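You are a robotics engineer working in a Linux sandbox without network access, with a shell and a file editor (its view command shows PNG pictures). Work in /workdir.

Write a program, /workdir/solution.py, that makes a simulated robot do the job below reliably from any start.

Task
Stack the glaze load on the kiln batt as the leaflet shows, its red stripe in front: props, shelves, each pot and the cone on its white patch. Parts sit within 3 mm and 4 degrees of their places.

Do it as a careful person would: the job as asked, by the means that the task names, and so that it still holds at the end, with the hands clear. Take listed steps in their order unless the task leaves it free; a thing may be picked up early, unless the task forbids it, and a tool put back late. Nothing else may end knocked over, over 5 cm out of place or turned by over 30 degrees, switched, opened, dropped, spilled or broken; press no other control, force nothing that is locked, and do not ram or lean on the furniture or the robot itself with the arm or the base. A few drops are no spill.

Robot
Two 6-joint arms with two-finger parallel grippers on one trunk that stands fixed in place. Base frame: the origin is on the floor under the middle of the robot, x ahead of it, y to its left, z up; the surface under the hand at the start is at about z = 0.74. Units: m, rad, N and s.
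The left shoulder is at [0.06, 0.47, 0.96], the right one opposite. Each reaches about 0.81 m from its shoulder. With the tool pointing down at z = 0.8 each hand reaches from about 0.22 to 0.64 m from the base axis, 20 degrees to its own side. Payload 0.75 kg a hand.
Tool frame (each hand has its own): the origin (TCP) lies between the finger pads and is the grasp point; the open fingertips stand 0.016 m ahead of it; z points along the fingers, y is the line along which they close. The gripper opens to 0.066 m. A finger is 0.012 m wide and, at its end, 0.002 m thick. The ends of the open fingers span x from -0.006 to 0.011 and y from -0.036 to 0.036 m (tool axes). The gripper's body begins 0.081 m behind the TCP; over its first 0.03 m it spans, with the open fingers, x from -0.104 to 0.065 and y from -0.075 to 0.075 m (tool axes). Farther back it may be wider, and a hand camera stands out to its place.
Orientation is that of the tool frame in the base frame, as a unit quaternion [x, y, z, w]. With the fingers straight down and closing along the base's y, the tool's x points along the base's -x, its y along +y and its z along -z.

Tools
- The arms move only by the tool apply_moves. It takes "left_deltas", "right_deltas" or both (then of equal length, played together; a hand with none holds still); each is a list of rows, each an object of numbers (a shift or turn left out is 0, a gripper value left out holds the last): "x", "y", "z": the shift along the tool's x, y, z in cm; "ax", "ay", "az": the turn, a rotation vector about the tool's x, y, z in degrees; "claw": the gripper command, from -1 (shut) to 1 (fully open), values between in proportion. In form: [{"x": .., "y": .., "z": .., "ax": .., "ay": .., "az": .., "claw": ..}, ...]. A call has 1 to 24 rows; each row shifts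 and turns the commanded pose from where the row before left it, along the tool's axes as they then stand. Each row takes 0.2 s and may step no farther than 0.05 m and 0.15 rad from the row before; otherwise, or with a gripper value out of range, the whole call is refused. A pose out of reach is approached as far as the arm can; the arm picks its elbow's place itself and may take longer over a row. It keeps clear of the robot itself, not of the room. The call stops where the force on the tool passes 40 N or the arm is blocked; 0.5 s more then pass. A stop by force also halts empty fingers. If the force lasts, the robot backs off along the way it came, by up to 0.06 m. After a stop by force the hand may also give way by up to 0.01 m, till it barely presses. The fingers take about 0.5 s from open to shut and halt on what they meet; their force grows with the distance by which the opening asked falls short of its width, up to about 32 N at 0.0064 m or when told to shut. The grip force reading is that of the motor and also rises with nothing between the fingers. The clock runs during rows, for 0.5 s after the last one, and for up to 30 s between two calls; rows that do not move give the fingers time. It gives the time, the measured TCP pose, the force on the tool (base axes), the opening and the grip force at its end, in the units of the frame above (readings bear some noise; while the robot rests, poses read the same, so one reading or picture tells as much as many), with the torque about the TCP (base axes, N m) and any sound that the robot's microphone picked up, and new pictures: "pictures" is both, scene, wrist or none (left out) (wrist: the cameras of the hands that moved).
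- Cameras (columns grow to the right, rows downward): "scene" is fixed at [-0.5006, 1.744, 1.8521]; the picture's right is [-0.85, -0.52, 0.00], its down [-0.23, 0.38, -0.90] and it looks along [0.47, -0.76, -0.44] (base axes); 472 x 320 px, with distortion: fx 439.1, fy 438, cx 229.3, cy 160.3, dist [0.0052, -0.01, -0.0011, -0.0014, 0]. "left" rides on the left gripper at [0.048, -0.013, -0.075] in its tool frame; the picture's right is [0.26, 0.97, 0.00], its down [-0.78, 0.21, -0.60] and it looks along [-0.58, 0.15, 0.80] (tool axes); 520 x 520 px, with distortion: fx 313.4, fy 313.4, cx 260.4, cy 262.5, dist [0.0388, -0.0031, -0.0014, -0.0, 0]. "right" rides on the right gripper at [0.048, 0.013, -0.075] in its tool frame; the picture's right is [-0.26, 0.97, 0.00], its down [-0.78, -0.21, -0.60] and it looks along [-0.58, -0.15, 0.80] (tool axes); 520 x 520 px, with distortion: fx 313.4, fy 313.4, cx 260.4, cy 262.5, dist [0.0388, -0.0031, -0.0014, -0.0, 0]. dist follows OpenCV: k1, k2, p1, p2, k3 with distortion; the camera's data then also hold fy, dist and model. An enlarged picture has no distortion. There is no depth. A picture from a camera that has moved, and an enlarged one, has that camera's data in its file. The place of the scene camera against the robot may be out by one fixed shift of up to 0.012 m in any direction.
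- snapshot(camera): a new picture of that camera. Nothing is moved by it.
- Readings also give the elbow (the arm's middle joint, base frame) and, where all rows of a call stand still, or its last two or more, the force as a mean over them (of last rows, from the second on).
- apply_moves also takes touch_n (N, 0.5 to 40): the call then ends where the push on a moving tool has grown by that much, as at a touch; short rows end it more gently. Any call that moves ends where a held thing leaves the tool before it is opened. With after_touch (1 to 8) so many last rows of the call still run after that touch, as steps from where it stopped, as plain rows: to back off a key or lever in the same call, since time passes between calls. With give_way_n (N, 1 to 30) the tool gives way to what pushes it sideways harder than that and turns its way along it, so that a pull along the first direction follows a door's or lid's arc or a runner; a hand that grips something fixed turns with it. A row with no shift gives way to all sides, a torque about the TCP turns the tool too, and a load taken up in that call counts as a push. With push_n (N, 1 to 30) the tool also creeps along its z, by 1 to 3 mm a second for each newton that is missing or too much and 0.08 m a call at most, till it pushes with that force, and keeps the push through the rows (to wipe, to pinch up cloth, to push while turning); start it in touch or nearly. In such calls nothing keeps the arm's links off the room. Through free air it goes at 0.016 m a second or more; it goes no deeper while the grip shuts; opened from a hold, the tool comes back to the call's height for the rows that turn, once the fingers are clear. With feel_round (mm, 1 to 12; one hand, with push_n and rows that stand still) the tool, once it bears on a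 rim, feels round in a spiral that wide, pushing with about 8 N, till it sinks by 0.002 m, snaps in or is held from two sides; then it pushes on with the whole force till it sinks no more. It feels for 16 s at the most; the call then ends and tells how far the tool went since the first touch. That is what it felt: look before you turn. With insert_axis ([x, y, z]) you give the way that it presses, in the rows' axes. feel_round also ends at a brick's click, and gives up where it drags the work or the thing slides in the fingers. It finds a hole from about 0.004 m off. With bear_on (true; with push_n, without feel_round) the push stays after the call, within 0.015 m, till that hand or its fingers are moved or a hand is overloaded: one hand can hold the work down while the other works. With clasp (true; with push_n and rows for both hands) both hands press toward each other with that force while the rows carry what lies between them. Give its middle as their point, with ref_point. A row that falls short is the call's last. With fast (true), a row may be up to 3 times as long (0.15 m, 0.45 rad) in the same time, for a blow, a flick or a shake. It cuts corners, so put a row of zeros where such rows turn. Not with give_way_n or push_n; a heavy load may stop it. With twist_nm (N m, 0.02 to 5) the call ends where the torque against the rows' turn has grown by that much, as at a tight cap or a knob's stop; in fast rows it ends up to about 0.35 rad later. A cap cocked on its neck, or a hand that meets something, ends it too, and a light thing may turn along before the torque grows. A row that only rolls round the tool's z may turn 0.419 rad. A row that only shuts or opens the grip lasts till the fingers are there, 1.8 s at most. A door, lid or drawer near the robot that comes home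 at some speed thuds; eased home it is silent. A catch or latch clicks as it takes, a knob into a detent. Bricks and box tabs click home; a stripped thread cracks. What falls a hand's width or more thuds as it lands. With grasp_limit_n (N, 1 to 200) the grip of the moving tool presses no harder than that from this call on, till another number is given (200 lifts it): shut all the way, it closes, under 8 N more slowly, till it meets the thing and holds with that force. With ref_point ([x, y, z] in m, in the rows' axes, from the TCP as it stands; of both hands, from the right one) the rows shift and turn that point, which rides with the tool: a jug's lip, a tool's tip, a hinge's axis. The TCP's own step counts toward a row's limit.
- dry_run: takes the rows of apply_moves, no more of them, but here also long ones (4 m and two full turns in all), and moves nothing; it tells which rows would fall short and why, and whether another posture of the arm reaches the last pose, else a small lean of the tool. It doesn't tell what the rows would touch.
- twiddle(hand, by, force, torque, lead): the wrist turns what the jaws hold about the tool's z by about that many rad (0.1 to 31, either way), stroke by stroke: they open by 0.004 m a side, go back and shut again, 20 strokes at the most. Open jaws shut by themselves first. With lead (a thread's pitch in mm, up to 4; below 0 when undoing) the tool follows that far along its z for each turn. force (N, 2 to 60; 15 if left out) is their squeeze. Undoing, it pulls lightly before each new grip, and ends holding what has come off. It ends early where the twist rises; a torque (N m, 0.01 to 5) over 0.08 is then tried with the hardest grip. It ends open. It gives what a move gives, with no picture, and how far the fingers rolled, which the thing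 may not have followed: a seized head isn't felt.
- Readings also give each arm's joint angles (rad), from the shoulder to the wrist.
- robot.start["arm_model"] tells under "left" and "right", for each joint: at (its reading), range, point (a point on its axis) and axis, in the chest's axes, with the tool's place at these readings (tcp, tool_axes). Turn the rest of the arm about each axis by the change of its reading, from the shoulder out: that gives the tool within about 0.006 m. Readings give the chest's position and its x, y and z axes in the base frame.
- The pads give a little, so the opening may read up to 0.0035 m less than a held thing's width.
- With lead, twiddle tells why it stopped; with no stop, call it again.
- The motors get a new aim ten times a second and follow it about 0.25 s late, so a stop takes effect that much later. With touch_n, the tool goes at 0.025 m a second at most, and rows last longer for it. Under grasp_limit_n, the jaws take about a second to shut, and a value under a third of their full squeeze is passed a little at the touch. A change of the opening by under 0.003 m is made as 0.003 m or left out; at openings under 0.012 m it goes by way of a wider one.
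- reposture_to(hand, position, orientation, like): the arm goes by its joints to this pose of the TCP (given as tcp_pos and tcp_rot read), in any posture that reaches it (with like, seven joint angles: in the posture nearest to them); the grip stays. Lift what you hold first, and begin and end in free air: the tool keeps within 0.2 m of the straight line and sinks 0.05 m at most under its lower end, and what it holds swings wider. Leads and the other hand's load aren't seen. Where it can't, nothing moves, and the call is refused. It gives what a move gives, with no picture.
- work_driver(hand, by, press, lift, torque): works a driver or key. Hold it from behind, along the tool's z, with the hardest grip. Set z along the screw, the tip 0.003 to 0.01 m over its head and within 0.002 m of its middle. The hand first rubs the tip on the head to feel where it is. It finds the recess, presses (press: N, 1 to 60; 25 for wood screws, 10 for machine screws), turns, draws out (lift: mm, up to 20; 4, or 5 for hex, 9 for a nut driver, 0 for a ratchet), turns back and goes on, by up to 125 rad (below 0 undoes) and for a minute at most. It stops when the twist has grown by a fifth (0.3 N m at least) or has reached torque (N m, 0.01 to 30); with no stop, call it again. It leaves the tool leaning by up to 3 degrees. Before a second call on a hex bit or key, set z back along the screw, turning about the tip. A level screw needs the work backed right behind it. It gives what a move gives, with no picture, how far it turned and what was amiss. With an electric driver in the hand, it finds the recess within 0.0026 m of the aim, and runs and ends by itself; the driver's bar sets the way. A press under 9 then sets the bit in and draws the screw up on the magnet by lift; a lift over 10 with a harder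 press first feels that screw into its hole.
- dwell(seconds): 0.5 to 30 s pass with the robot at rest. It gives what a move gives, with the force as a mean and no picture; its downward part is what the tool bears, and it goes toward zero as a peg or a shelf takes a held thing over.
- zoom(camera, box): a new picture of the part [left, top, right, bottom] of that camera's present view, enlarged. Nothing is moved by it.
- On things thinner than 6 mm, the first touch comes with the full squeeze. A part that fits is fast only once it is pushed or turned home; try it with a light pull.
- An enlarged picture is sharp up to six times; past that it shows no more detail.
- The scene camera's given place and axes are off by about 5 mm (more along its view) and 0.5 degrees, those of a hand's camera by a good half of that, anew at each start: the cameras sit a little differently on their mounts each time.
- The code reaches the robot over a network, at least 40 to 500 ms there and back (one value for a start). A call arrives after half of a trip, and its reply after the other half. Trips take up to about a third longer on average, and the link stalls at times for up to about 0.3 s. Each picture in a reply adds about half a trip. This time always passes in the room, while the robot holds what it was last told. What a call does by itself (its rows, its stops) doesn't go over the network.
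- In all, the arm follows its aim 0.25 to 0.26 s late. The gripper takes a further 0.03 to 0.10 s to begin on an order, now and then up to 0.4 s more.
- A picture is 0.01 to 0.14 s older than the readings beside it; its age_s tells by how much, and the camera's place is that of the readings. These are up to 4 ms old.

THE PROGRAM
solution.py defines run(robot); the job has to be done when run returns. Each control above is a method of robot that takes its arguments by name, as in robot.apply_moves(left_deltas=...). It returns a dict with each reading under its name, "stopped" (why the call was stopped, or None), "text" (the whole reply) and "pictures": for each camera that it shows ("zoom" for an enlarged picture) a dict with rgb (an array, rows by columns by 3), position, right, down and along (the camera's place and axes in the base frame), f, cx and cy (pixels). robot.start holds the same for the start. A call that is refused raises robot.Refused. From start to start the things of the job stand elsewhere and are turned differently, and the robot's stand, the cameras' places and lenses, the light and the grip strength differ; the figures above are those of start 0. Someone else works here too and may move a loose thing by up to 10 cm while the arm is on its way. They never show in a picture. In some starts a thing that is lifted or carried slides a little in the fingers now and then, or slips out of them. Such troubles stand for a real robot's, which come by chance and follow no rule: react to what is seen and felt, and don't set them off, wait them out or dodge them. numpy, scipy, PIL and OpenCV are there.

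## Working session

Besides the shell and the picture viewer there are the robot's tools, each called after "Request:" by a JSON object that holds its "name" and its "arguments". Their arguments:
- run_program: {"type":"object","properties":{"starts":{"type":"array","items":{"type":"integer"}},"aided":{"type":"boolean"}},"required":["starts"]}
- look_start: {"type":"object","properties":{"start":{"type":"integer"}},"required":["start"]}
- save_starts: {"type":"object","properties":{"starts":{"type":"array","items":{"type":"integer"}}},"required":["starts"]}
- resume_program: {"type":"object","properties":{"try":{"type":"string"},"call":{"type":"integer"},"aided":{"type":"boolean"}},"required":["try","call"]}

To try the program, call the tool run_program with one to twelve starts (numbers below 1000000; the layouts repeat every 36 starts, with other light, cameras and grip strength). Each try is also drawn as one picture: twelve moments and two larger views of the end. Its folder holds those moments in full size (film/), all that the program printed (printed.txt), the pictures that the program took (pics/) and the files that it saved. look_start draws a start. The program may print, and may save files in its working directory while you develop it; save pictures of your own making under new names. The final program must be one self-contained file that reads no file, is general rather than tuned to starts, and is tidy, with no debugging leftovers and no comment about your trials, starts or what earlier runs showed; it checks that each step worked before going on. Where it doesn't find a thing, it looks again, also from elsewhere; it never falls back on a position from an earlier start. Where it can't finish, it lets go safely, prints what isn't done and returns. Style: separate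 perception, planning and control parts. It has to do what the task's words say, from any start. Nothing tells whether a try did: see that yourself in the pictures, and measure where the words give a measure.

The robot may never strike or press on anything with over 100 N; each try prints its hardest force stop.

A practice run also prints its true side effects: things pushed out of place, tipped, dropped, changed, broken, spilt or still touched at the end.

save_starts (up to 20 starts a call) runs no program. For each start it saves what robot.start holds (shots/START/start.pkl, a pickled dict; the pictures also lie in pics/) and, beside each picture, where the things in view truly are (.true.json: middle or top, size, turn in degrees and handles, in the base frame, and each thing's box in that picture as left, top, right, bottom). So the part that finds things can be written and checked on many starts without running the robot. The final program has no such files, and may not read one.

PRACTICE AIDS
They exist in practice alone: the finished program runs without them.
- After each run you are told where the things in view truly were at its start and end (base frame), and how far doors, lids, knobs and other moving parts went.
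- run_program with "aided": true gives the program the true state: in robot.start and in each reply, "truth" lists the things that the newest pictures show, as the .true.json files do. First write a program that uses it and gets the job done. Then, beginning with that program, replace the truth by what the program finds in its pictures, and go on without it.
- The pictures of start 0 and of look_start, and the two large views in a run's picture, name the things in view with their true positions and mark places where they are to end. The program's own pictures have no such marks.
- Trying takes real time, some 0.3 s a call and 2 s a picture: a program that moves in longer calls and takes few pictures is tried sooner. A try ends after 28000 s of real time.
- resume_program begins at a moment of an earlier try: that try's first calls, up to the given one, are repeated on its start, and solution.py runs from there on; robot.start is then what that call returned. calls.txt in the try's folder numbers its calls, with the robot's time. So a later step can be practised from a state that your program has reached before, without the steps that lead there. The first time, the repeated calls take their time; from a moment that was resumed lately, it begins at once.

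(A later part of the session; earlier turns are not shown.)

```bash
cd /workdir && cat src/20_view.py src/30_belief.py
```

```text
# ======================================================================================
# Perception
# ======================================================================================

class View:
    """A picture of a hand's camera, with the readings that go with it."""

    def __init__(self, picture, hand, angles, opening):
        self.hand, self.angles, self.opening = hand, angles, opening
        self.rgb = picture["rgb"]
        self.focal = np.array([picture["f"], picture.get("fy", picture["f"])])
        self.centre = np.array([picture["cx"], picture["cy"]])
        self.bend = np.array(picture.get("dist", np.zeros(5)), float)
        self.size = np.array(self.rgb.shape[1::-1])
        self.wood = None
        self.likenesses = {}

    @cached_property
    def smooth(self):
        return cv2.GaussianBlur(self.rgb.astype(np.float32), (0, 0), 0.8)

    @cached_property
    def grain(self):
        """The colour step between near pixels that noise and texture alone bring about."""
        return float(np.median(np.linalg.norm(self.smooth[2::4, ::4] - self.smooth[:-2:4, ::4], axis=2)))

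    @cached_property
    def lit(self):
        """False on and beside the black fingers."""
        return cv2.dilate(cv2.inRange(self.smooth, (0, 0, 0), (52, 52, 52)), np.ones((5, 5))) == 0

    @cached_property
    def tint(self):
        return tints(cv2.blur(self.smooth, (3, 3))) - self.wood

    def likeness(self, colour):
        """How much each pixel looks like a glaze, a white patch or, for None, bare clay; about 0 to 1."""
        if colour not in self.likenesses:
            if colour is None:
                clay = self.tint @ np.float32(CLAY_TINT) / 0.045
                image = clay.clip(-0.6, 1.5) * (np.abs(clay) < 2.2)
            elif colour == "white":
                image = (self.tint @ np.float32(unit(np.array(TINTS["white"]))) / 0.15).clip(-1, 1.5)
            else:
                cells = (self.tint * 50 + 50.5).clip(0, 100).astype(int)
                image = NEAREST_TINT[cells[..., 0], cells[..., 1]] == list(TINTS).index(colour)
            self.likenesses[colour] = (image * self.lit).astype(np.float32)
        return self.likenesses[colour]

    @cached_property
    def grooves(self):
        """For each pixel the direction of its edge, as a doubled angle; longer where it is clearer."""
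        gx, gy = (cv2.Sobel(self.smooth, -1, dx, 1 - dx) / 4 for dx in (1, 0))
        xx, yy, xy = dot(gx, gx), dot(gy, gy), dot(gx, gy)
        doubled = np.dstack([xx - yy, 2 * xy]) * (self.lit / (xx + yy + (8 + 2 * self.grain) ** 2))[..., None]
        return cv2.GaussianBlur(doubled.astype(np.float32), (0, 0), 1.0)

    def project(self, points):
        """Pixels of points in the camera's frame."""
        depth = np.maximum(points[..., 2], 1e-3)
        x, y = (points[..., 0] / depth).clip(-2, 2), (points[..., 1] / depth).clip(-2, 2)
        square = x * x + y * y
        k1, k2, p1, p2, k3 = self.bend
        scale = 1 + square * (k1 + square * (k2 + square * k3)) + 2 * (p2 * x + p1 * y)
        return np.stack([(x * scale + p2 * square) * self.focal[0] + self.centre[0],
                         (y * scale + p1 * square) * self.focal[1] + self.centre[1]], axis=-1)

    def rays(self, pixels):
        """Directions of pixels in the camera's frame."""
        flat = ((np.asarray(pixels, float) - self.centre) / self.focal).reshape(-1, 1, 2)
        flat = cv2.undistortPoints(flat, np.eye(3), self.bend)[:, 0]
        return unit(np.column_stack([flat, np.ones(len(flat))]))

    def within(self, pixels, border=3):
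        return ((pixels > border) & (pixels < self.size - 1 - border)).all(-1)

    def colours(self, pixels):
        return cv2.remap(self.smooth, pixels.astype(np.float32), None, cv2.INTER_LINEAR,
                         borderMode=cv2.BORDER_REPLICATE)


# Tints as they differ from the table's wood.
TINTS = {"green": (-0.27, -0.09), "yellow": (0.02, -0.32), "orange": (0.37, -0.18), "red": (0.42, 0.0),
         "pink": (0.19, 0.17), "purple": (0.10, 0.42), "blue": (-0.23, 0.37), "white": (-0.12, 0.17),
         "wood": (0.0, 0.0), "pale wood": (-0.06, 0.07), "dark wood": (0.10, -0.12)}
CLAY_TINT = (-0.83, -0.56)
NEAREST_TINT = np.argmin([np.hypot(*(np.mgrid[-50:51, -50:51] / 50 - np.reshape(centre, (2, 1, 1))))
                          for centre in TINTS.values()], axis=0)


def tints(colours):
    """Colours without their brightness: red and blue against green, as logarithms."""
    logs = np.log(colours + 12)
    return np.stack([logs[..., 0] - logs[..., 1], logs[..., 2] - logs[..., 1]], axis=-1)


@dataclass
class Fit:
    """A shape laid over the edges of a picture."""
    pose: np.ndarray
    information: np.ndarray = field(default_factory=lambda: np.zeros((6, 6)))
    matched: float = 0.0
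    expected: float = 0.0

    @property
    def share(self):
        return self.matched / max(self.expected, 1e-9)


class EdgeFitter:
    """Finds the pose of a shape in a view from the edges near where it is expected."""

    WEIGHTS = np.array([0, 0.15, 0.5, 0.6, 1, 1, 0.6, 1])
    STEPS = np.array([1, 6, 8, 10, 10, 16, 16, 12])
    POINTS = 260

    def __init__(self, view, shape, glaze, blockers):
        self.view, self.shape, self.glaze, self.blockers = view, shape, glaze, blockers
        self.toward = np.zeros((len(self.WEIGHTS), 2))
        self.toward[[WHITE, RED, GLAZE]] = unit(np.array([TINTS["white"], TINTS["red"], TINTS.get(glaze, (0, 0))]))

    def expected_edges(self, placed):
        """Edge points in the shape's frame, their kinds, and their pixels and outward normals."""
        table, kinds = self.shape.edges(inverse(placed)[:3, 3], self.POINTS)
        points = carry(placed, table[:, :3])
        pixels = self.view.project(points)
        sides = np.cross(table[:, 3:6] @ placed[:3, :3].T, unit(points))
        keep = self.view.within(pixels) & (np.linalg.norm(sides, axis=1) > 0.2)
        for shape, into, margin in self.blockers:
            keep[keep] = ~shape.hides(into[:3, 3], carry(into, points[keep]), margin)
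        outward = np.sign((sides * (table[:, 6:9] @ placed[:3, :3].T)).sum(1, keepdims=True))
        return table[keep, :3], kinds[keep], pixels[keep], unit(sides[:, :2] * outward)[keep]

    def search(self, pixels, normals, kinds, reach):
        """The best edge within reach along each normal: its offset and how clear it is, 0 to 1."""
        offsets = np.arange(-reach - 2, reach + 3.0)
        lines = pixels[:, None] + offsets[:, None] * normals[:, None]
        aside = 1.5 * normals[:, None, ::-1] * (1, -1)
        before, middle, after = (self.view.colours(lines + side * aside) for side in (-1, 0, 1))
        colours = (before + middle + after) / 3
        inner, outer = colours[:, :-2], colours[:, 2:]
        strength = np.linalg.norm(inner - outer, axis=2)
        shades = (tints(colours) - self.view.wood) @ self.toward.T
        shades = shades[np.arange(len(kinds)), :, kinds]
        fitting = (shades[:, :-2] - shades[:, 2:]) / 0.03
        fitting[kinds == GLAZE] = np.minimum(fitting, shades[:, :-2] / 0.05 - 0.5)[kinds == GLAZE]
        fitting[kinds == DARK] = (outer - inner)[kinds == DARK].sum(2) > 0
        fitting[kinds <= PLAIN] = np.minimum(inner.max(2), outer.max(2))[kinds <= PLAIN] > 45
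        slant = np.linalg.norm(before - after, axis=2)[:, 1:-1] - 1.5 * self.view.grain
        fitting = fitting.clip(0, 1) * (1.5 - 2 * slant / (strength + 1)).clip(0, 1)
        peak = (strength[:, 1:-1] >= strength[:, :-2]) & (strength[:, 1:-1] > strength[:, 2:])
        clear = (strength - 1.5 * self.view.grain).clip(0) / self.STEPS[kinds, None] * fitting
        clear = clear[:, 1:-1] * peak
        best = (np.tanh(clear / 3) * np.exp(-(offsets[2:-2] / reach) ** 2)).argmax(1)
        rows = np.arange(len(best))
        before, top, after = (strength[rows, best + shift] for shift in range(3))
        fine = (0.5 * (before - after) / np.minimum(before - 2 * top + after, -1e-6)).clip(-0.5, 0.5)
        return offsets[best + 2] + fine, clear[rows, best].clip(0, 1)

    def scan(self, placed, shifts, coloured=True):
        """How well the picture's edges and colours agree with the shape for each of many shifts."""
        points, kinds, _, normals = (column[::4] for column in self.expected_edges(placed))
        if len(points) < 6:
            return np.zeros(len(shifts))
        pixels = self.view.project(carry(placed, points) + shifts[:, None])

        def sampled(image, offset=0.0):
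            spots = (pixels + offset * normals).astype(np.float32)
            return cv2.remap(image, spots, None, cv2.INTER_LINEAR).reshape(len(shifts), -1)

        weights = self.WEIGHTS[kinds] / (self.WEIGHTS[kinds].sum() + 6)
        across, down = normals.T
        doubled = np.column_stack([across ** 2 - down ** 2, 2 * across * down]) * weights[:, None]
        agreement = sampled(self.view.grooves) @ doubled.ravel()
        if coloured:
            colour = self.view.likeness(self.glaze)
            agreement += 0.6 * (sampled(colour, -3) - sampled(colour, 3)) @ (weights * (kinds != INNER))
        return agreement

    def slopes(self, placed, points, normals):
        """How each edge point moves along its normal with a twist of the shape."""
        seen = carry(placed, points)
        plane = np.column_stack([normals, -(normals * seen[:, :2]).sum(1) / seen[:, 2]])
        plane = (plane * self.view.focal[0] / seen[:, 2:]) @ placed[:3, :3]
        return np.hstack([plane, np.cross(points, plane)])

    def fit(self, expected, spread, guess=None, reaches=(8, 5, 3, 2, 2)):
        """The best pose, given the expected one in the camera's frame and its covariance."""
        placed, firmness = expected if guess is None else guess, np.linalg.inv(spread)
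        for reach in reaches:
            points, kinds, pixels, normals = self.expected_edges(placed)
            if len(points) < 12:
                return Fit(placed)
            offsets, clear = self.search(pixels, normals, kinds, reach)
            slopes = self.slopes(placed, points, normals)
            span = np.sqrt(np.linalg.det(np.cov(pixels.T)) + 1) ** 0.5
            trust = self.WEIGHTS[kinds] * min(1.0, span / 40, 120 / len(points)) * 3 / reach ** 0.5
            away, step = to_twist(inverse(expected) @ placed), np.zeros(6)
            for tolerance in (0.7, 0.4, 0.25):
                misses = offsets - slopes @ step
                weights = trust * clear / (1 + (misses / (tolerance * reach)) ** 2) ** 1.5
                information = slopes.T @ (slopes * weights[:, None])
                step = np.linalg.solve(information + firmness, slopes.T @ (weights * offsets) - firmness @ away)
            placed = placed @ from_twist(step)
        matched = self.WEIGHTS[kinds] * clear * np.exp(-((offsets - slopes @ step) / 1.2) ** 2)
        return Fit(placed, information, matched.sum(), self.WEIGHTS[kinds].sum())


class ArmModel:
    """Turns motor angles into the true poses of a tool and its camera.

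    The errors are: an offset for each joint, the sag of three joints under the arm's weight, the
    load on the tool, a shift of the whole arm, the camera's mount, and a small rest that changes
    from posture to posture.
    """

    BENDS, LOAD, SHIFT, MOUNT, REST = slice(0, 10), 9, slice(10, 13), slice(13, 19), slice(19, 25)
    SPREAD = np.r_[np.array([0.9, 0.45, 0.55, 2.7, 2.0, 2.7, 0.35, 0.4, 0.35]) * DEG, 1e-3, [1.0 * MM] * 3,
                   [2.5 * MM] * 3, [0.35 * DEG] * 3, [0.3 * MM] * 3, [0.08 * DEG] * 3]

    def __init__(self, start, hand):
        self.kinematics = Kinematics(start["arm_model"][hand], np.array(start["chest position"]))
        picture = start["pictures"][hand]
        axes = Rotation.from_matrix(np.array([picture[key] for key in ("right", "down", "along")]).T)
        tool = self.kinematics.forward(self.kinematics.read(start, hand))
        self.given_mount = inverse(tool) @ pose(picture["position"], axes.as_matrix())
        self.errors = np.zeros(len(self.SPREAD))

    def bend_slopes(self, angles):
        """How each joint's true angle depends on the first group of errors."""
        tool, points, axes = self.kinematics.frames(angles)
        masses = np.array([(points[1] + points[2]) / 2, (points[2] + points[3]) / 2,
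                           carry(tool, (-0.01, 0, -0.11)), tool[:3, 3]])
        levers = np.cross(masses[:, None] - points, -UP)
        levers = (levers * axes).sum(2)
        slopes = np.eye(6, 10)
        slopes[1, 6] = levers[:3, 1] @ (0.8, 0.75, 1) / 0.7
        slopes[2, 7] = levers[1:3, 2] @ (0.75, 1) / 0.4
        slopes[[3, 4], 8] = levers[2, [3, 4]] / 0.09
        slopes[:, self.LOAD] = levers[3] * (0, 0.1, 0.1, 0.3, 0.3, 0) * DEG
        return slopes

    def true_angles(self, angles):
        return angles + self.bend_slopes(angles) @ self.errors[self.BENDS]

    def tool(self, angles):
        tool = self.kinematics.forward(self.true_angles(angles))
        return shifted(tool, self.errors[self.SHIFT]) @ from_twist(self.errors[self.REST])

    @property
    def mount(self):
        return self.given_mount @ from_twist(self.errors[self.MOUNT])

    def camera(self, angles):
        return self.tool(angles) @ self.mount

    def motor_angles(self, tool):
        """The motor angles that bring the tool to a pose, or None."""
        bare = shifted(tool @ inverse(from_twist(self.errors[self.REST])), -self.errors[self.SHIFT])
        wanted = angles = self.kinematics.solve(bare)
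        if wanted is not None:
            for _ in range(2):
                angles = wanted - self.bend_slopes(angles) @ self.errors[self.BENDS]
        return angles

    def camera_slopes(self, angles):
        """How the camera's pose, as a twist in its own frame, depends on all errors."""
        back = self.tool(angles)[:3, :3].T
        joints = self.kinematics.jacobian(self.true_angles(angles)) @ self.bend_slopes(angles)
        slopes = np.zeros((6, len(self.errors)))
        slopes[:, self.BENDS] = np.vstack([back @ joints[:3], back @ joints[3:]])
        slopes[:3, self.SHIFT] = back
        slopes[:, self.REST] = np.eye(6)
        slopes = adjoint(inverse(self.mount)) @ slopes
        slopes[:, self.MOUNT] = np.eye(6)
        return slopes


def spread_of(placed, shift, tilt, spin, pivot=(0, 0, 0)):
    """Covariance of a pose's own twist, from spreads along its parent's axes about a point of its own."""
    into = adjoint(pose(pivot, placed[:3, :3].T))
    return into @ np.diag(np.r_[np.broadcast_to(shift, 3), tilt, tilt, spin] ** 2) @ into.T


class Belief:
    """An extended Kalman filter over the errors of both arms and the poses of all things."""

    def __init__(self, start, things):
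        self.things = things
        self.arms = {hand: ArmModel(start, hand) for hand in HANDS}
        self.tips = {hand: Thing("fingertips", FINGERTIPS, holder=hand) for hand in HANDS}
        owners = [*HANDS, *self.tips.values(), *things]
        ends = np.cumsum([len(ArmModel.SPREAD)] * 2 + [6] * (len(owners) - 2))
        self.slots = {owner: np.arange(begin, end) for owner, begin, end in zip(owners, [0, *ends], ends)}
        self.covariance = np.eye(ends[-1])
        self.last_view = dict.fromkeys(HANDS)
        for hand in HANDS:
            self.unlink(self.slots[hand], np.diag(ArmModel.SPREAD ** 2))
            self.put(self.tips[hand], pose(), np.diag([0.2 * MM] * 3 + [0.3 * DEG] * 3) ** 2, hand)

    def unlink(self, slots, spread):
        self.covariance[slots] = self.covariance[:, slots] = 0
        self.covariance[np.ix_(slots, slots)] = spread

    def put(self, thing, placed, spread, holder=None):
        """Start afresh with a thing's pose."""
        thing.pose, thing.holder = placed, holder
        self.unlink(self.slots[thing], spread)

    def loosen(self, thing, spread):
        self.covariance[np.ix_(self.slots[thing], self.slots[thing])] += spread

    def change_load(self, hand, spread):
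        self.arms[hand].errors[ArmModel.LOAD] = 0
        self.unlink(self.slots[hand][[ArmModel.LOAD]], spread ** 2)

    def camera(self, view):
        return self.arms[view.hand].camera(view.angles)

    def turn_to(self, view):
        """The posture's own small error carries over to the next view only if that is near."""
        last = self.last_view[view.hand]
        if last is not view and last is not None:
            kept = 0.9 * np.exp(-np.abs(view.angles - last.angles).max() / 0.2)
            slots = self.slots[view.hand][ArmModel.REST]
            self.arms[view.hand].errors[ArmModel.REST] *= kept
            self.covariance[slots] *= kept
            self.covariance[:, slots] *= kept
            self.covariance[slots, slots] += (1 - kept ** 2) * ArmModel.SPREAD[ArmModel.REST] ** 2
        self.last_view[view.hand] = view

    def seen_from(self, view, thing):
        """The thing's expected pose in the camera's frame."""
        return inverse(self.arms[view.hand].mount if thing.holder else self.camera(view)) @ thing.pose

    def slopes(self, view, thing):
        """How that pose depends on the filter's state."""
        camera = self.arms[view.hand].camera_slopes(view.angles)
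        if thing.holder:
            camera[:, :ArmModel.MOUNT.start] = camera[:, ArmModel.REST] = 0
        slopes = np.zeros((6, len(self.covariance)))
        slopes[:, self.slots[view.hand]] = -adjoint(inverse(self.seen_from(view, thing))) @ camera
        slopes[:, self.slots[thing]] = np.eye(6)
        return slopes

    def spread_in(self, view, thing):
        slopes = self.slopes(view, thing)
        return slopes @ self.covariance @ slopes.T

    def accept(self, view, thing, fit):
        """Take a fit into the filter."""
        slopes = self.slopes(view, thing)
        link = self.covariance @ slopes.T
        spread = slopes @ link
        change = link @ np.linalg.solve(spread, to_twist(inverse(self.seen_from(view, thing)) @ fit.pose))
        self.covariance -= link @ np.linalg.solve(np.eye(6) + fit.information @ spread, fit.information) @ link.T
        self.covariance = (self.covariance + self.covariance.T) / 2
        for owner, slots in self.slots.items():
            if owner in HANDS:
                self.arms[owner].errors += change[slots]
            elif owner.pose is not None:
                owner.pose = owner.pose @ from_twist(change[slots])

    def fitter(self, view, thing, placed):
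        """An edge fitter for a thing at about this pose in the camera's frame; it knows what is in the way."""
        blockers = [] if thing.shape is FINGERTIPS else [
            (fingers(round(view.opening / MM)), self.arms[view.hand].mount, 0.8 * MM)]
        ray = unit(carry(placed, thing.shape.middle))
        into_camera = {None: inverse(self.camera(view)), view.hand: inverse(self.arms[view.hand].mount)}
        for other in self.things:
            if other is thing or other.pose is None or other.holder not in into_camera:
                continue
            seen = into_camera[other.holder] @ other.pose
            aside = np.linalg.norm(np.cross(carry(seen, other.shape.middle), ray))
            if aside < thing.shape.radius + other.shape.radius + 0.05 and other.shape is not BOARD:
                blockers.append((other.shape, inverse(seen), -1.0 * MM if other.shape in FLATS else 1.0 * MM))
        return EdgeFitter(view, thing.shape, thing.glaze, blockers)

    def camera_spread(self, view, placed):
        """Covariance that the camera's own uncertainty gives a pose seen by it."""
        slots = self.slots[view.hand]
        slopes = adjoint(inverse(placed)) @ self.arms[view.hand].camera_slopes(view.angles)
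        return slopes @ self.covariance[np.ix_(slots, slots)] @ slopes.T

    def standing(self):
        return [thing for thing in self.things if thing.pose is not None and not thing.holder]

    def floor(self, points, ceiling=np.inf, without=None):
        """Height of the top flat surface at each point, of those that are under the ceiling."""
        heights = np.full(len(points), TABLE_Z)
        for flat in self.standing():
            if flat.shape in FLATS and flat is not without:
                top = flat.pose[2, 3] + FLATS[flat.shape]
                local = carry(inverse(flat.pose), np.column_stack([points[:, :2], np.full(len(points), top)]))
                over = (np.abs(local[:, :2]) < flat.shape.parts[0].corners.max(0)[:2]).all(1)
                heights[over & (heights < top) & (top < ceiling)] = top
        return heights

    def rested(self, thing, placed, ceiling=np.inf):
        """The pose raised or lowered till the thing touches what is under it."""
        skin = carry(placed, thing.shape.skin)
        return shifted(placed, UP * (self.floor(skin, ceiling, thing) - skin[:, 2]).max())
```

```bash
cd /workdir && cat src/40_eyes.py
```

```text
@dataclass
class Guess:
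    """A pose that a thing may have, how sure that is, and how well pictures bear it out."""
    pose: np.ndarray
    spread: np.ndarray
    score: float = 0.0


def upright_guess(placed, shift=8 * MM, spin=20 * DEG):
    return Guess(placed, spread_of(placed, (shift, shift, 0.3 * MM), 0.15 * DEG, spin))


def loose_guess(shape, placed):
    spread = spread_of(placed, (8 * MM, 8 * MM, 3 * MM), 10 * DEG, 15 * DEG, shape.middle)
    return Guess(placed, spread)


def is_upright(placed):
    return tilt_of(placed) < 4 * DEG


def square_grid(radius, step):
    line = np.arange(-round(radius / step), round(radius / step) + 1) * step
    return np.array(box_corners(line, line, [0.0]))


class Eyes:
    """Finds the things in views and keeps the belief up to date."""

    AREA = np.stack(np.meshgrid(np.arange(0.19, 0.80, 3 * MM), np.arange(-0.69, 0.69, 3 * MM), indexing="ij"), -1)
    GOOD = 0.42

    def __init__(self, belief):
        self.belief = belief
        self.wood = {}

    # ---- following what is known

    def calibrate_fingers(self, view):
        tips = self.belief.tips[view.hand]
        return self.track(view, tips, reaches=(30, 20, 10, 5, 3, 2), good=0.3)

    def shows(self, view, thing, placed):
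        """Is the thing, at this pose in the camera's frame, in the picture and near enough to measure?"""
        middle = carry(placed, thing.shape.middle)
        border = -0.5 * thing.shape.radius / max(middle[2], 0.02) * view.focal[0]
        return 0.02 < middle[2] < 0.55 and view.within(view.project(middle), border)

    def measure(self, view, thing, reaches=(8, 5, 3, 2, 2)):
        self.belief.turn_to(view)
        expected = self.belief.seen_from(view, thing)
        return self.belief.fitter(view, thing, expected).fit(
            expected, self.belief.spread_in(view, thing), reaches=reaches)

    def track(self, view, thing, reaches=(8, 5, 3, 2, 2), good=GOOD):
        """Measure a thing near its expected pose; the result counts only if it fits the belief."""
        fit = self.measure(view, thing, reaches)
        if fit.expected < 20 or fit.share < good:
            return None
        miss = to_twist(inverse(self.belief.seen_from(view, thing)) @ fit.pose)
        if miss @ np.linalg.solve(self.belief.spread_in(view, thing), miss) > 40:
            return None
        self.belief.accept(view, thing, fit)
        return fit

    def track_all(self, view, without=()):
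        """Follow every known thing that the view shows, the best landmarks first."""
        fits = {}
        for thing in self.belief.standing():
            if thing not in without and thing.shape is not BOARD and is_upright(thing.pose) \
                    and self.shows(view, thing, self.belief.seen_from(view, thing)):
                fits[thing] = self.track(view, thing, good=0.5)
        return fits

    # ---- where something might be

    def learn_wood(self, views):
        for hand in HANDS:
            near = [view.smooth[:300:6, ::6][view.lit[:300:6, ::6]] for view in views if view.hand == hand]
            if near:
                self.wood[hand] = np.median(tints(np.vstack(near)), axis=0)
        for view in views:
            view.wood = self.wood[view.hand]

    def in_range(self, points):
        """Is a place on the part of the table that the load can be on?"""
        gaps = [np.linalg.norm(points[..., :2] - arm.kinematics.shoulder[:2], axis=-1)
                for arm in self.belief.arms.values()]
        return (np.minimum(*gaps) < 0.78) & (points[..., 0] < 0.78)

    def spots(self, view, colour, height, radius, hidden=()):
        """Places at about this height where the view shows a blob of a colour, with their strengths."""
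        into_camera = inverse(self.belief.camera(view))
        usable = view.lit.astype(np.uint8)
        for thing in hidden:
            seen = carry(into_camera @ thing.pose, thing.shape.skin)
            if seen[:, 2].min() > 0.02:
                cv2.fillConvexPoly(usable, cv2.convexHull(view.project(seen).astype(np.int32)), 0)
        ground = np.dstack([self.AREA, np.full(self.AREA.shape[:2], height)])
        seen = carry(into_camera, ground)
        pixels = view.project(seen).astype(np.float32)
        layers = np.dstack([view.likeness(colour), usable]).astype(np.float32)
        value, valid = cv2.split(cv2.remap(layers, pixels, None, cv2.INTER_NEAREST))
        valid *= (seen[..., 2] > 0.03) & (seen[..., 2] < 0.6)

        def mean(width):
            sigma = width / (3 * MM)
            return cv2.GaussianBlur(value * valid, (0, 0), sigma) / (cv2.GaussianBlur(valid, (0, 0), sigma) + 0.1)

        strength = (mean(0.6 * radius) - mean(1.3 * radius)) * valid
        peaks = (strength == cv2.dilate(strength, np.ones((9, 9)))) & (strength > 0.05)
        peaks[peaks] = self.in_range(ground[peaks])
        return sorted(zip(strength[peaks], ground[peaks]), key=lambda spot: -spot[0])[:14]

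    def seeds(self, thing, views):
        """The likeliest places of a round thing, each with the view that shows it best."""
        hidden = [other for other in self.belief.standing() if other is not thing and other.shape is not BOARD
                  and not (thing.glaze and other.shape in FLATS)]
        height = TABLE_Z + 0.01 + thing.shape.height / 2
        found = []
        for view in views:
            eye = self.belief.camera(view)[:3, 3]
            found += [(strength / max(np.linalg.norm(point - eye), 0.25) ** 2, point, view)
                      for strength, point in self.spots(view, thing.glaze, height, thing.shape.radius, hidden)]
        seeds = []
        for _, point, view in sorted(found, key=lambda spot: -spot[0]):
            if all(np.linalg.norm(point - other) > 0.025 for other, _ in seeds):
                seeds.append((point, view))

        def promise(seed):
            guesses = self.postures(thing, *seed, tilts=RESTING_TILTS[thing.shape][:1], headings=6, spins=1)
            return max(self.slide(thing, guess, seed[1], 0.016).score for guess in guesses)

        return sorted(seeds[:5 if thing.glaze else 40], key=promise, reverse=True)

    def patch_pairs(self, view, gap):
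        """Middles and directions of pairs of white patches that lie this far apart."""
        points = [point for strength, point in self.spots(view, "white", TABLE_Z + 0.022, 0.019) if strength > 0.14]
        return [((first + second) / 2, np.arctan2(*(second - first)[1::-1]))
                for first, second in itertools.combinations(points, 2)
                if abs(np.linalg.norm(second - first) / gap - 1) < 0.2]

    def postures(self, thing, point, view, tilts=None, headings=16, spins=None, ceiling=np.inf):
        """The ways in which a round thing may stand, lean or lie with its middle on the ray through a point."""
        shape, eye = thing.shape, self.belief.camera(view)[:3, 3]
        spins = spins or (4 if shape is CONE else 1)

        def on_ray(rotation, height, share=0.5):
            middle = eye + (point - eye) * (height - eye[2]) / (point[2] - eye[2])
            return pose(middle - rotation @ (UP * shape.height * share), rotation)

        def angles(count):
            return np.arange(count) * 2 * np.pi / count

        brightest = 0.7 if shape is PROP else 0.5
        around = point + np.vstack([np.zeros(3), spokes(8) * (shape.radius + 0.012)])
        guesses = [upright_guess(on_ray(turn("z", spin), level + shape.height * brightest, brightest))
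                   for level in set(self.belief.floor(around, ceiling)) for spin in angles(4 * spins - 3)]
        for tilt in tilts or (27, *RESTING_TILTS[shape]):
            for heading in angles({27: headings // 2, 180: 1}.get(tilt, headings)):
                rotation = turn("z", heading) @ turn("y", tilt * DEG)
                height = carry(self.belief.rested(thing, on_ray(rotation, point[2]), ceiling), shape.middle)[2]
                guesses += [loose_guess(shape, on_ray(rotation @ turn("z", spin), height)) for spin in angles(spins)]
        return guesses

    # ---- which guess is right

    def slide(self, thing, guess, view, radius):
        """Slide a guess over the ground to where the view's edges agree with it best."""
        into_camera = inverse(self.belief.camera(view))
        placed = into_camera @ guess.pose
        shifts = square_grid(radius, max(placed[2, 3] * 2.5 / view.focal[0], radius / 16))
        scores = self.belief.fitter(view, thing, placed).scan(placed, shifts @ into_camera[:3, :3].T)
        return Guess(shifted(guess.pose, shifts[scores.argmax()]), guess.spread, scores.max())

    def weigh(self, thing, guess, views, reaches=(8, 5, 3, 2, 2)):
        """Fit a guess in some views, one after the other, without touching the belief."""
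        placed, spread, matched, expected = guess.pose, guess.spread, 0.0, 12.0
        for view in views:
            camera = self.belief.camera(view)
            seen = inverse(camera) @ placed
            unsure = self.belief.camera_spread(view, seen)
            fit = self.belief.fitter(view, thing, seen).fit(seen, spread + unsure, reaches=reaches)
            matched, expected = matched + fit.matched, expected + fit.expected
            gain = spread @ np.linalg.solve(np.eye(6) + fit.information @ (spread + unsure), fit.information)
            step = spread @ np.linalg.solve(spread + unsure, to_twist(inverse(seen) @ fit.pose))
            placed, spread = placed @ from_twist(step), spread - gain @ spread + 0.02 * guess.spread
        return Guess(placed, guess.spread, matched / expected)

    def clearest(self, thing, placed, views, count):
        """The views that show most of a thing at this pose, and largest."""
        def clearness(view):
            seen = inverse(self.belief.camera(view)) @ placed
            if not self.shows(view, thing, seen):
                return 0
            return len(self.belief.fitter(view, thing, seen).expected_edges(seen)[0]) / np.linalg.norm(seen[:3, 3])

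        ranked = sorted(((clearness(view), view) for view in views), key=lambda pair: -pair[0])
        return [view for value, view in ranked[:count] if value > 0.3 * ranked[0][0] and value > 0]

    def plausible(self, thing, guess):
        """Does the thing rest on something, and stay out of the others?"""
        middle = carry(guess.pose, thing.shape.middle)
        if not self.in_range(middle):
            return False
        for other in self.belief.standing():
            if other is not thing and other.shape not in FLATS and thing.shape not in FLATS:
                if other.shape.distance(carry(inverse(other.pose), middle)) < 0.3 * thing.shape.radius:
                    return False
        if not is_upright(guess.pose):
            return abs(self.belief.rested(thing, guess.pose, middle[2])[2, 3] - guess.pose[2, 3]) < 9 * MM
        levels = self.belief.floor(middle + square_grid(5 * MM, 5 * MM), guess.pose[2, 3] + 0.02, thing)
        return np.abs(levels - guess.pose[2, 3]).min() < 3 * MM

    def best_of(self, thing, guesses, views, radius):
        """The guess that the views bear out best; standing upright wins a close call."""
        slid = sorted((self.slide(thing, guess, views[0], radius) for guess in guesses), key=lambda g: -g.score)
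        finalists = [g for g in slid if is_upright(g.pose)][:3] + [g for g in slid if not is_upright(g.pose)][:4]
        best = Guess(None, None)
        for guess in finalists:
            upright = is_upright(guess.pose)
            guess = self.weigh(thing, guess, views)
            if not upright:
                guess = self.weigh(thing, loose_guess(thing.shape, guess.pose), views, (4, 3, 2))
                guess.score -= 0.04 if tilt_of(guess.pose) > 8 * DEG else 0.15
            if guess.score > best.score and self.plausible(thing, guess):
                best = guess
        return best

    def adopt(self, thing, guess, views):
        self.belief.put(thing, guess.pose, guess.spread)
        for view in views:
            self.track(view, thing, good=0.35)

    # ---- finding things

    def recognise(self, thing, point, view, views):
        guesses = self.postures(thing, point, view)
        chosen = self.clearest(thing, guesses[0].pose, views, 3)
        return self.best_of(thing, guesses, chosen, 0.02) if chosen else Guess(None, None)

    def find_round(self, things, views, hint=None):
        """Look for things of one kind. Returns the places that are worth a closer look if some aren't found."""
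        missing, doubtful = list(things), []
        seeds = self.seeds(missing[0], views)[:2 + 3 * len(things)]
        for point, view in seeds if hint is None else [(hint, views[0]), *seeds]:
            guess = self.recognise(missing[0], point, view, views)
            if guess.score > 0.52:
                thing = missing.pop(0)
                self.adopt(thing, guess, self.clearest(thing, guess.pose, views, 4))
                if not missing:
                    return []
            else:
                doubtful.append((guess.score, point))
        return [point for _, point in sorted(doubtful, key=lambda pair: -pair[0])]

    def find_flat(self, thing, views):
        """Look for the batt or a shelf by its two white patches."""
        gap, yaws = (2 * ROW, (0, np.pi)) if thing.shape is BATT else (2 * PATCH_SIDE, (np.pi / 2,))
        taken = [other.pose[:2, 3] for other in self.belief.standing()
                 if other is not thing and other.shape in (BATT, SHELF)]
        best, best_view = Guess(None, None, 0.5), None
        for view in views:
            for middle, direction in self.patch_pairs(view, gap * MM):
                if any(np.linalg.norm(middle[:2] - place) < 0.05 for place in taken):
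                    continue
                for yaw in yaws:
                    placed = flat_pose(*middle[:2], TABLE_Z + 0.008, direction + yaw)
                    guess = Guess(placed, spread_of(placed, (0.01, 0.01, 0.006), 2 * DEG, 8 * DEG))
                    guess = self.weigh(thing, guess, [view], (14, 10, 7, 5, 3, 2, 2))
                    if guess.score > best.score:
                        best, best_view = guess, view
        return best, best_view

    def find_shelf(self, shelf, views):
        guess, view = self.find_flat(shelf, views)
        if view:
            level = self.belief.floor(guess.pose[None, :3, 3], guess.pose[2, 3] + 0.008)[0]
            placed = flat_pose(*guess.pose[:2, 3], level, yaw_of(guess.pose))
            self.adopt(shelf, Guess(placed, spread_of(placed, (8 * MM, 8 * MM, 1 * MM), 1 * DEG, 5 * DEG)),
                       [view] + self.clearest(shelf, placed, views, 3))

    def sight_batt(self, batt, view):
        """Measure the batt even where it is far from its expected pose; this is what calibrates the arms."""
        if batt.pose is not None and self.track(view, batt, good=0.7):
            return True
        guess, _ = self.find_flat(batt, [view])
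        if guess.score < 0.6:
            return False
        if batt.pose is None:
            placed = flat_pose(*guess.pose[:2, 3], TABLE_Z + FLATS[BOARD], yaw_of(guess.pose))
            self.belief.put(batt, placed, upright_guess(placed, 0.03).spread)
        self.belief.turn_to(view)
        expected = self.belief.seen_from(view, batt)
        fit = self.belief.fitter(view, batt, expected).fit(
            expected, self.belief.spread_in(view, batt), inverse(self.belief.camera(view)) @ guess.pose)
        if fit.share > 0.6:
            self.belief.accept(view, batt, fit)
        return fit.share > 0.6

    def find_board(self, board, views):
        """Sweep the ware board's outline over the table, first front to back, then sideways."""
        placed = flat_pose(0.575, 0.05, TABLE_Z)
        for axis, span, yaws in ((0, 0.14, np.arange(-8, 8.1, 1.0)), (1, 0.3, [0.0]), (0, 0.01, np.arange(-1, 1.1, 0.5))):
            shifts = np.outer(np.arange(-span, span, 2 * MM), np.eye(3)[axis])
            trials = [placed @ flat_pose(0, 0, 0, yaw * DEG) for yaw in yaws]
            scores = np.zeros((len(trials), len(shifts)))
            for view in views:
                into_camera = inverse(self.belief.camera(view))
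                for row, trial in enumerate(trials):
                    fitter = EdgeFitter(view, BOARD, None, [])
                    scores[row] += fitter.scan(into_camera @ trial, shifts @ into_camera[:3, :3].T, False)
            row, column = np.unravel_index(scores.argmax(), scores.shape)
            placed = shifted(trials[row], shifts[column])
        self.adopt(board, upright_guess(placed, 3 * MM, 1 * DEG), [])
        return scores.max()
```

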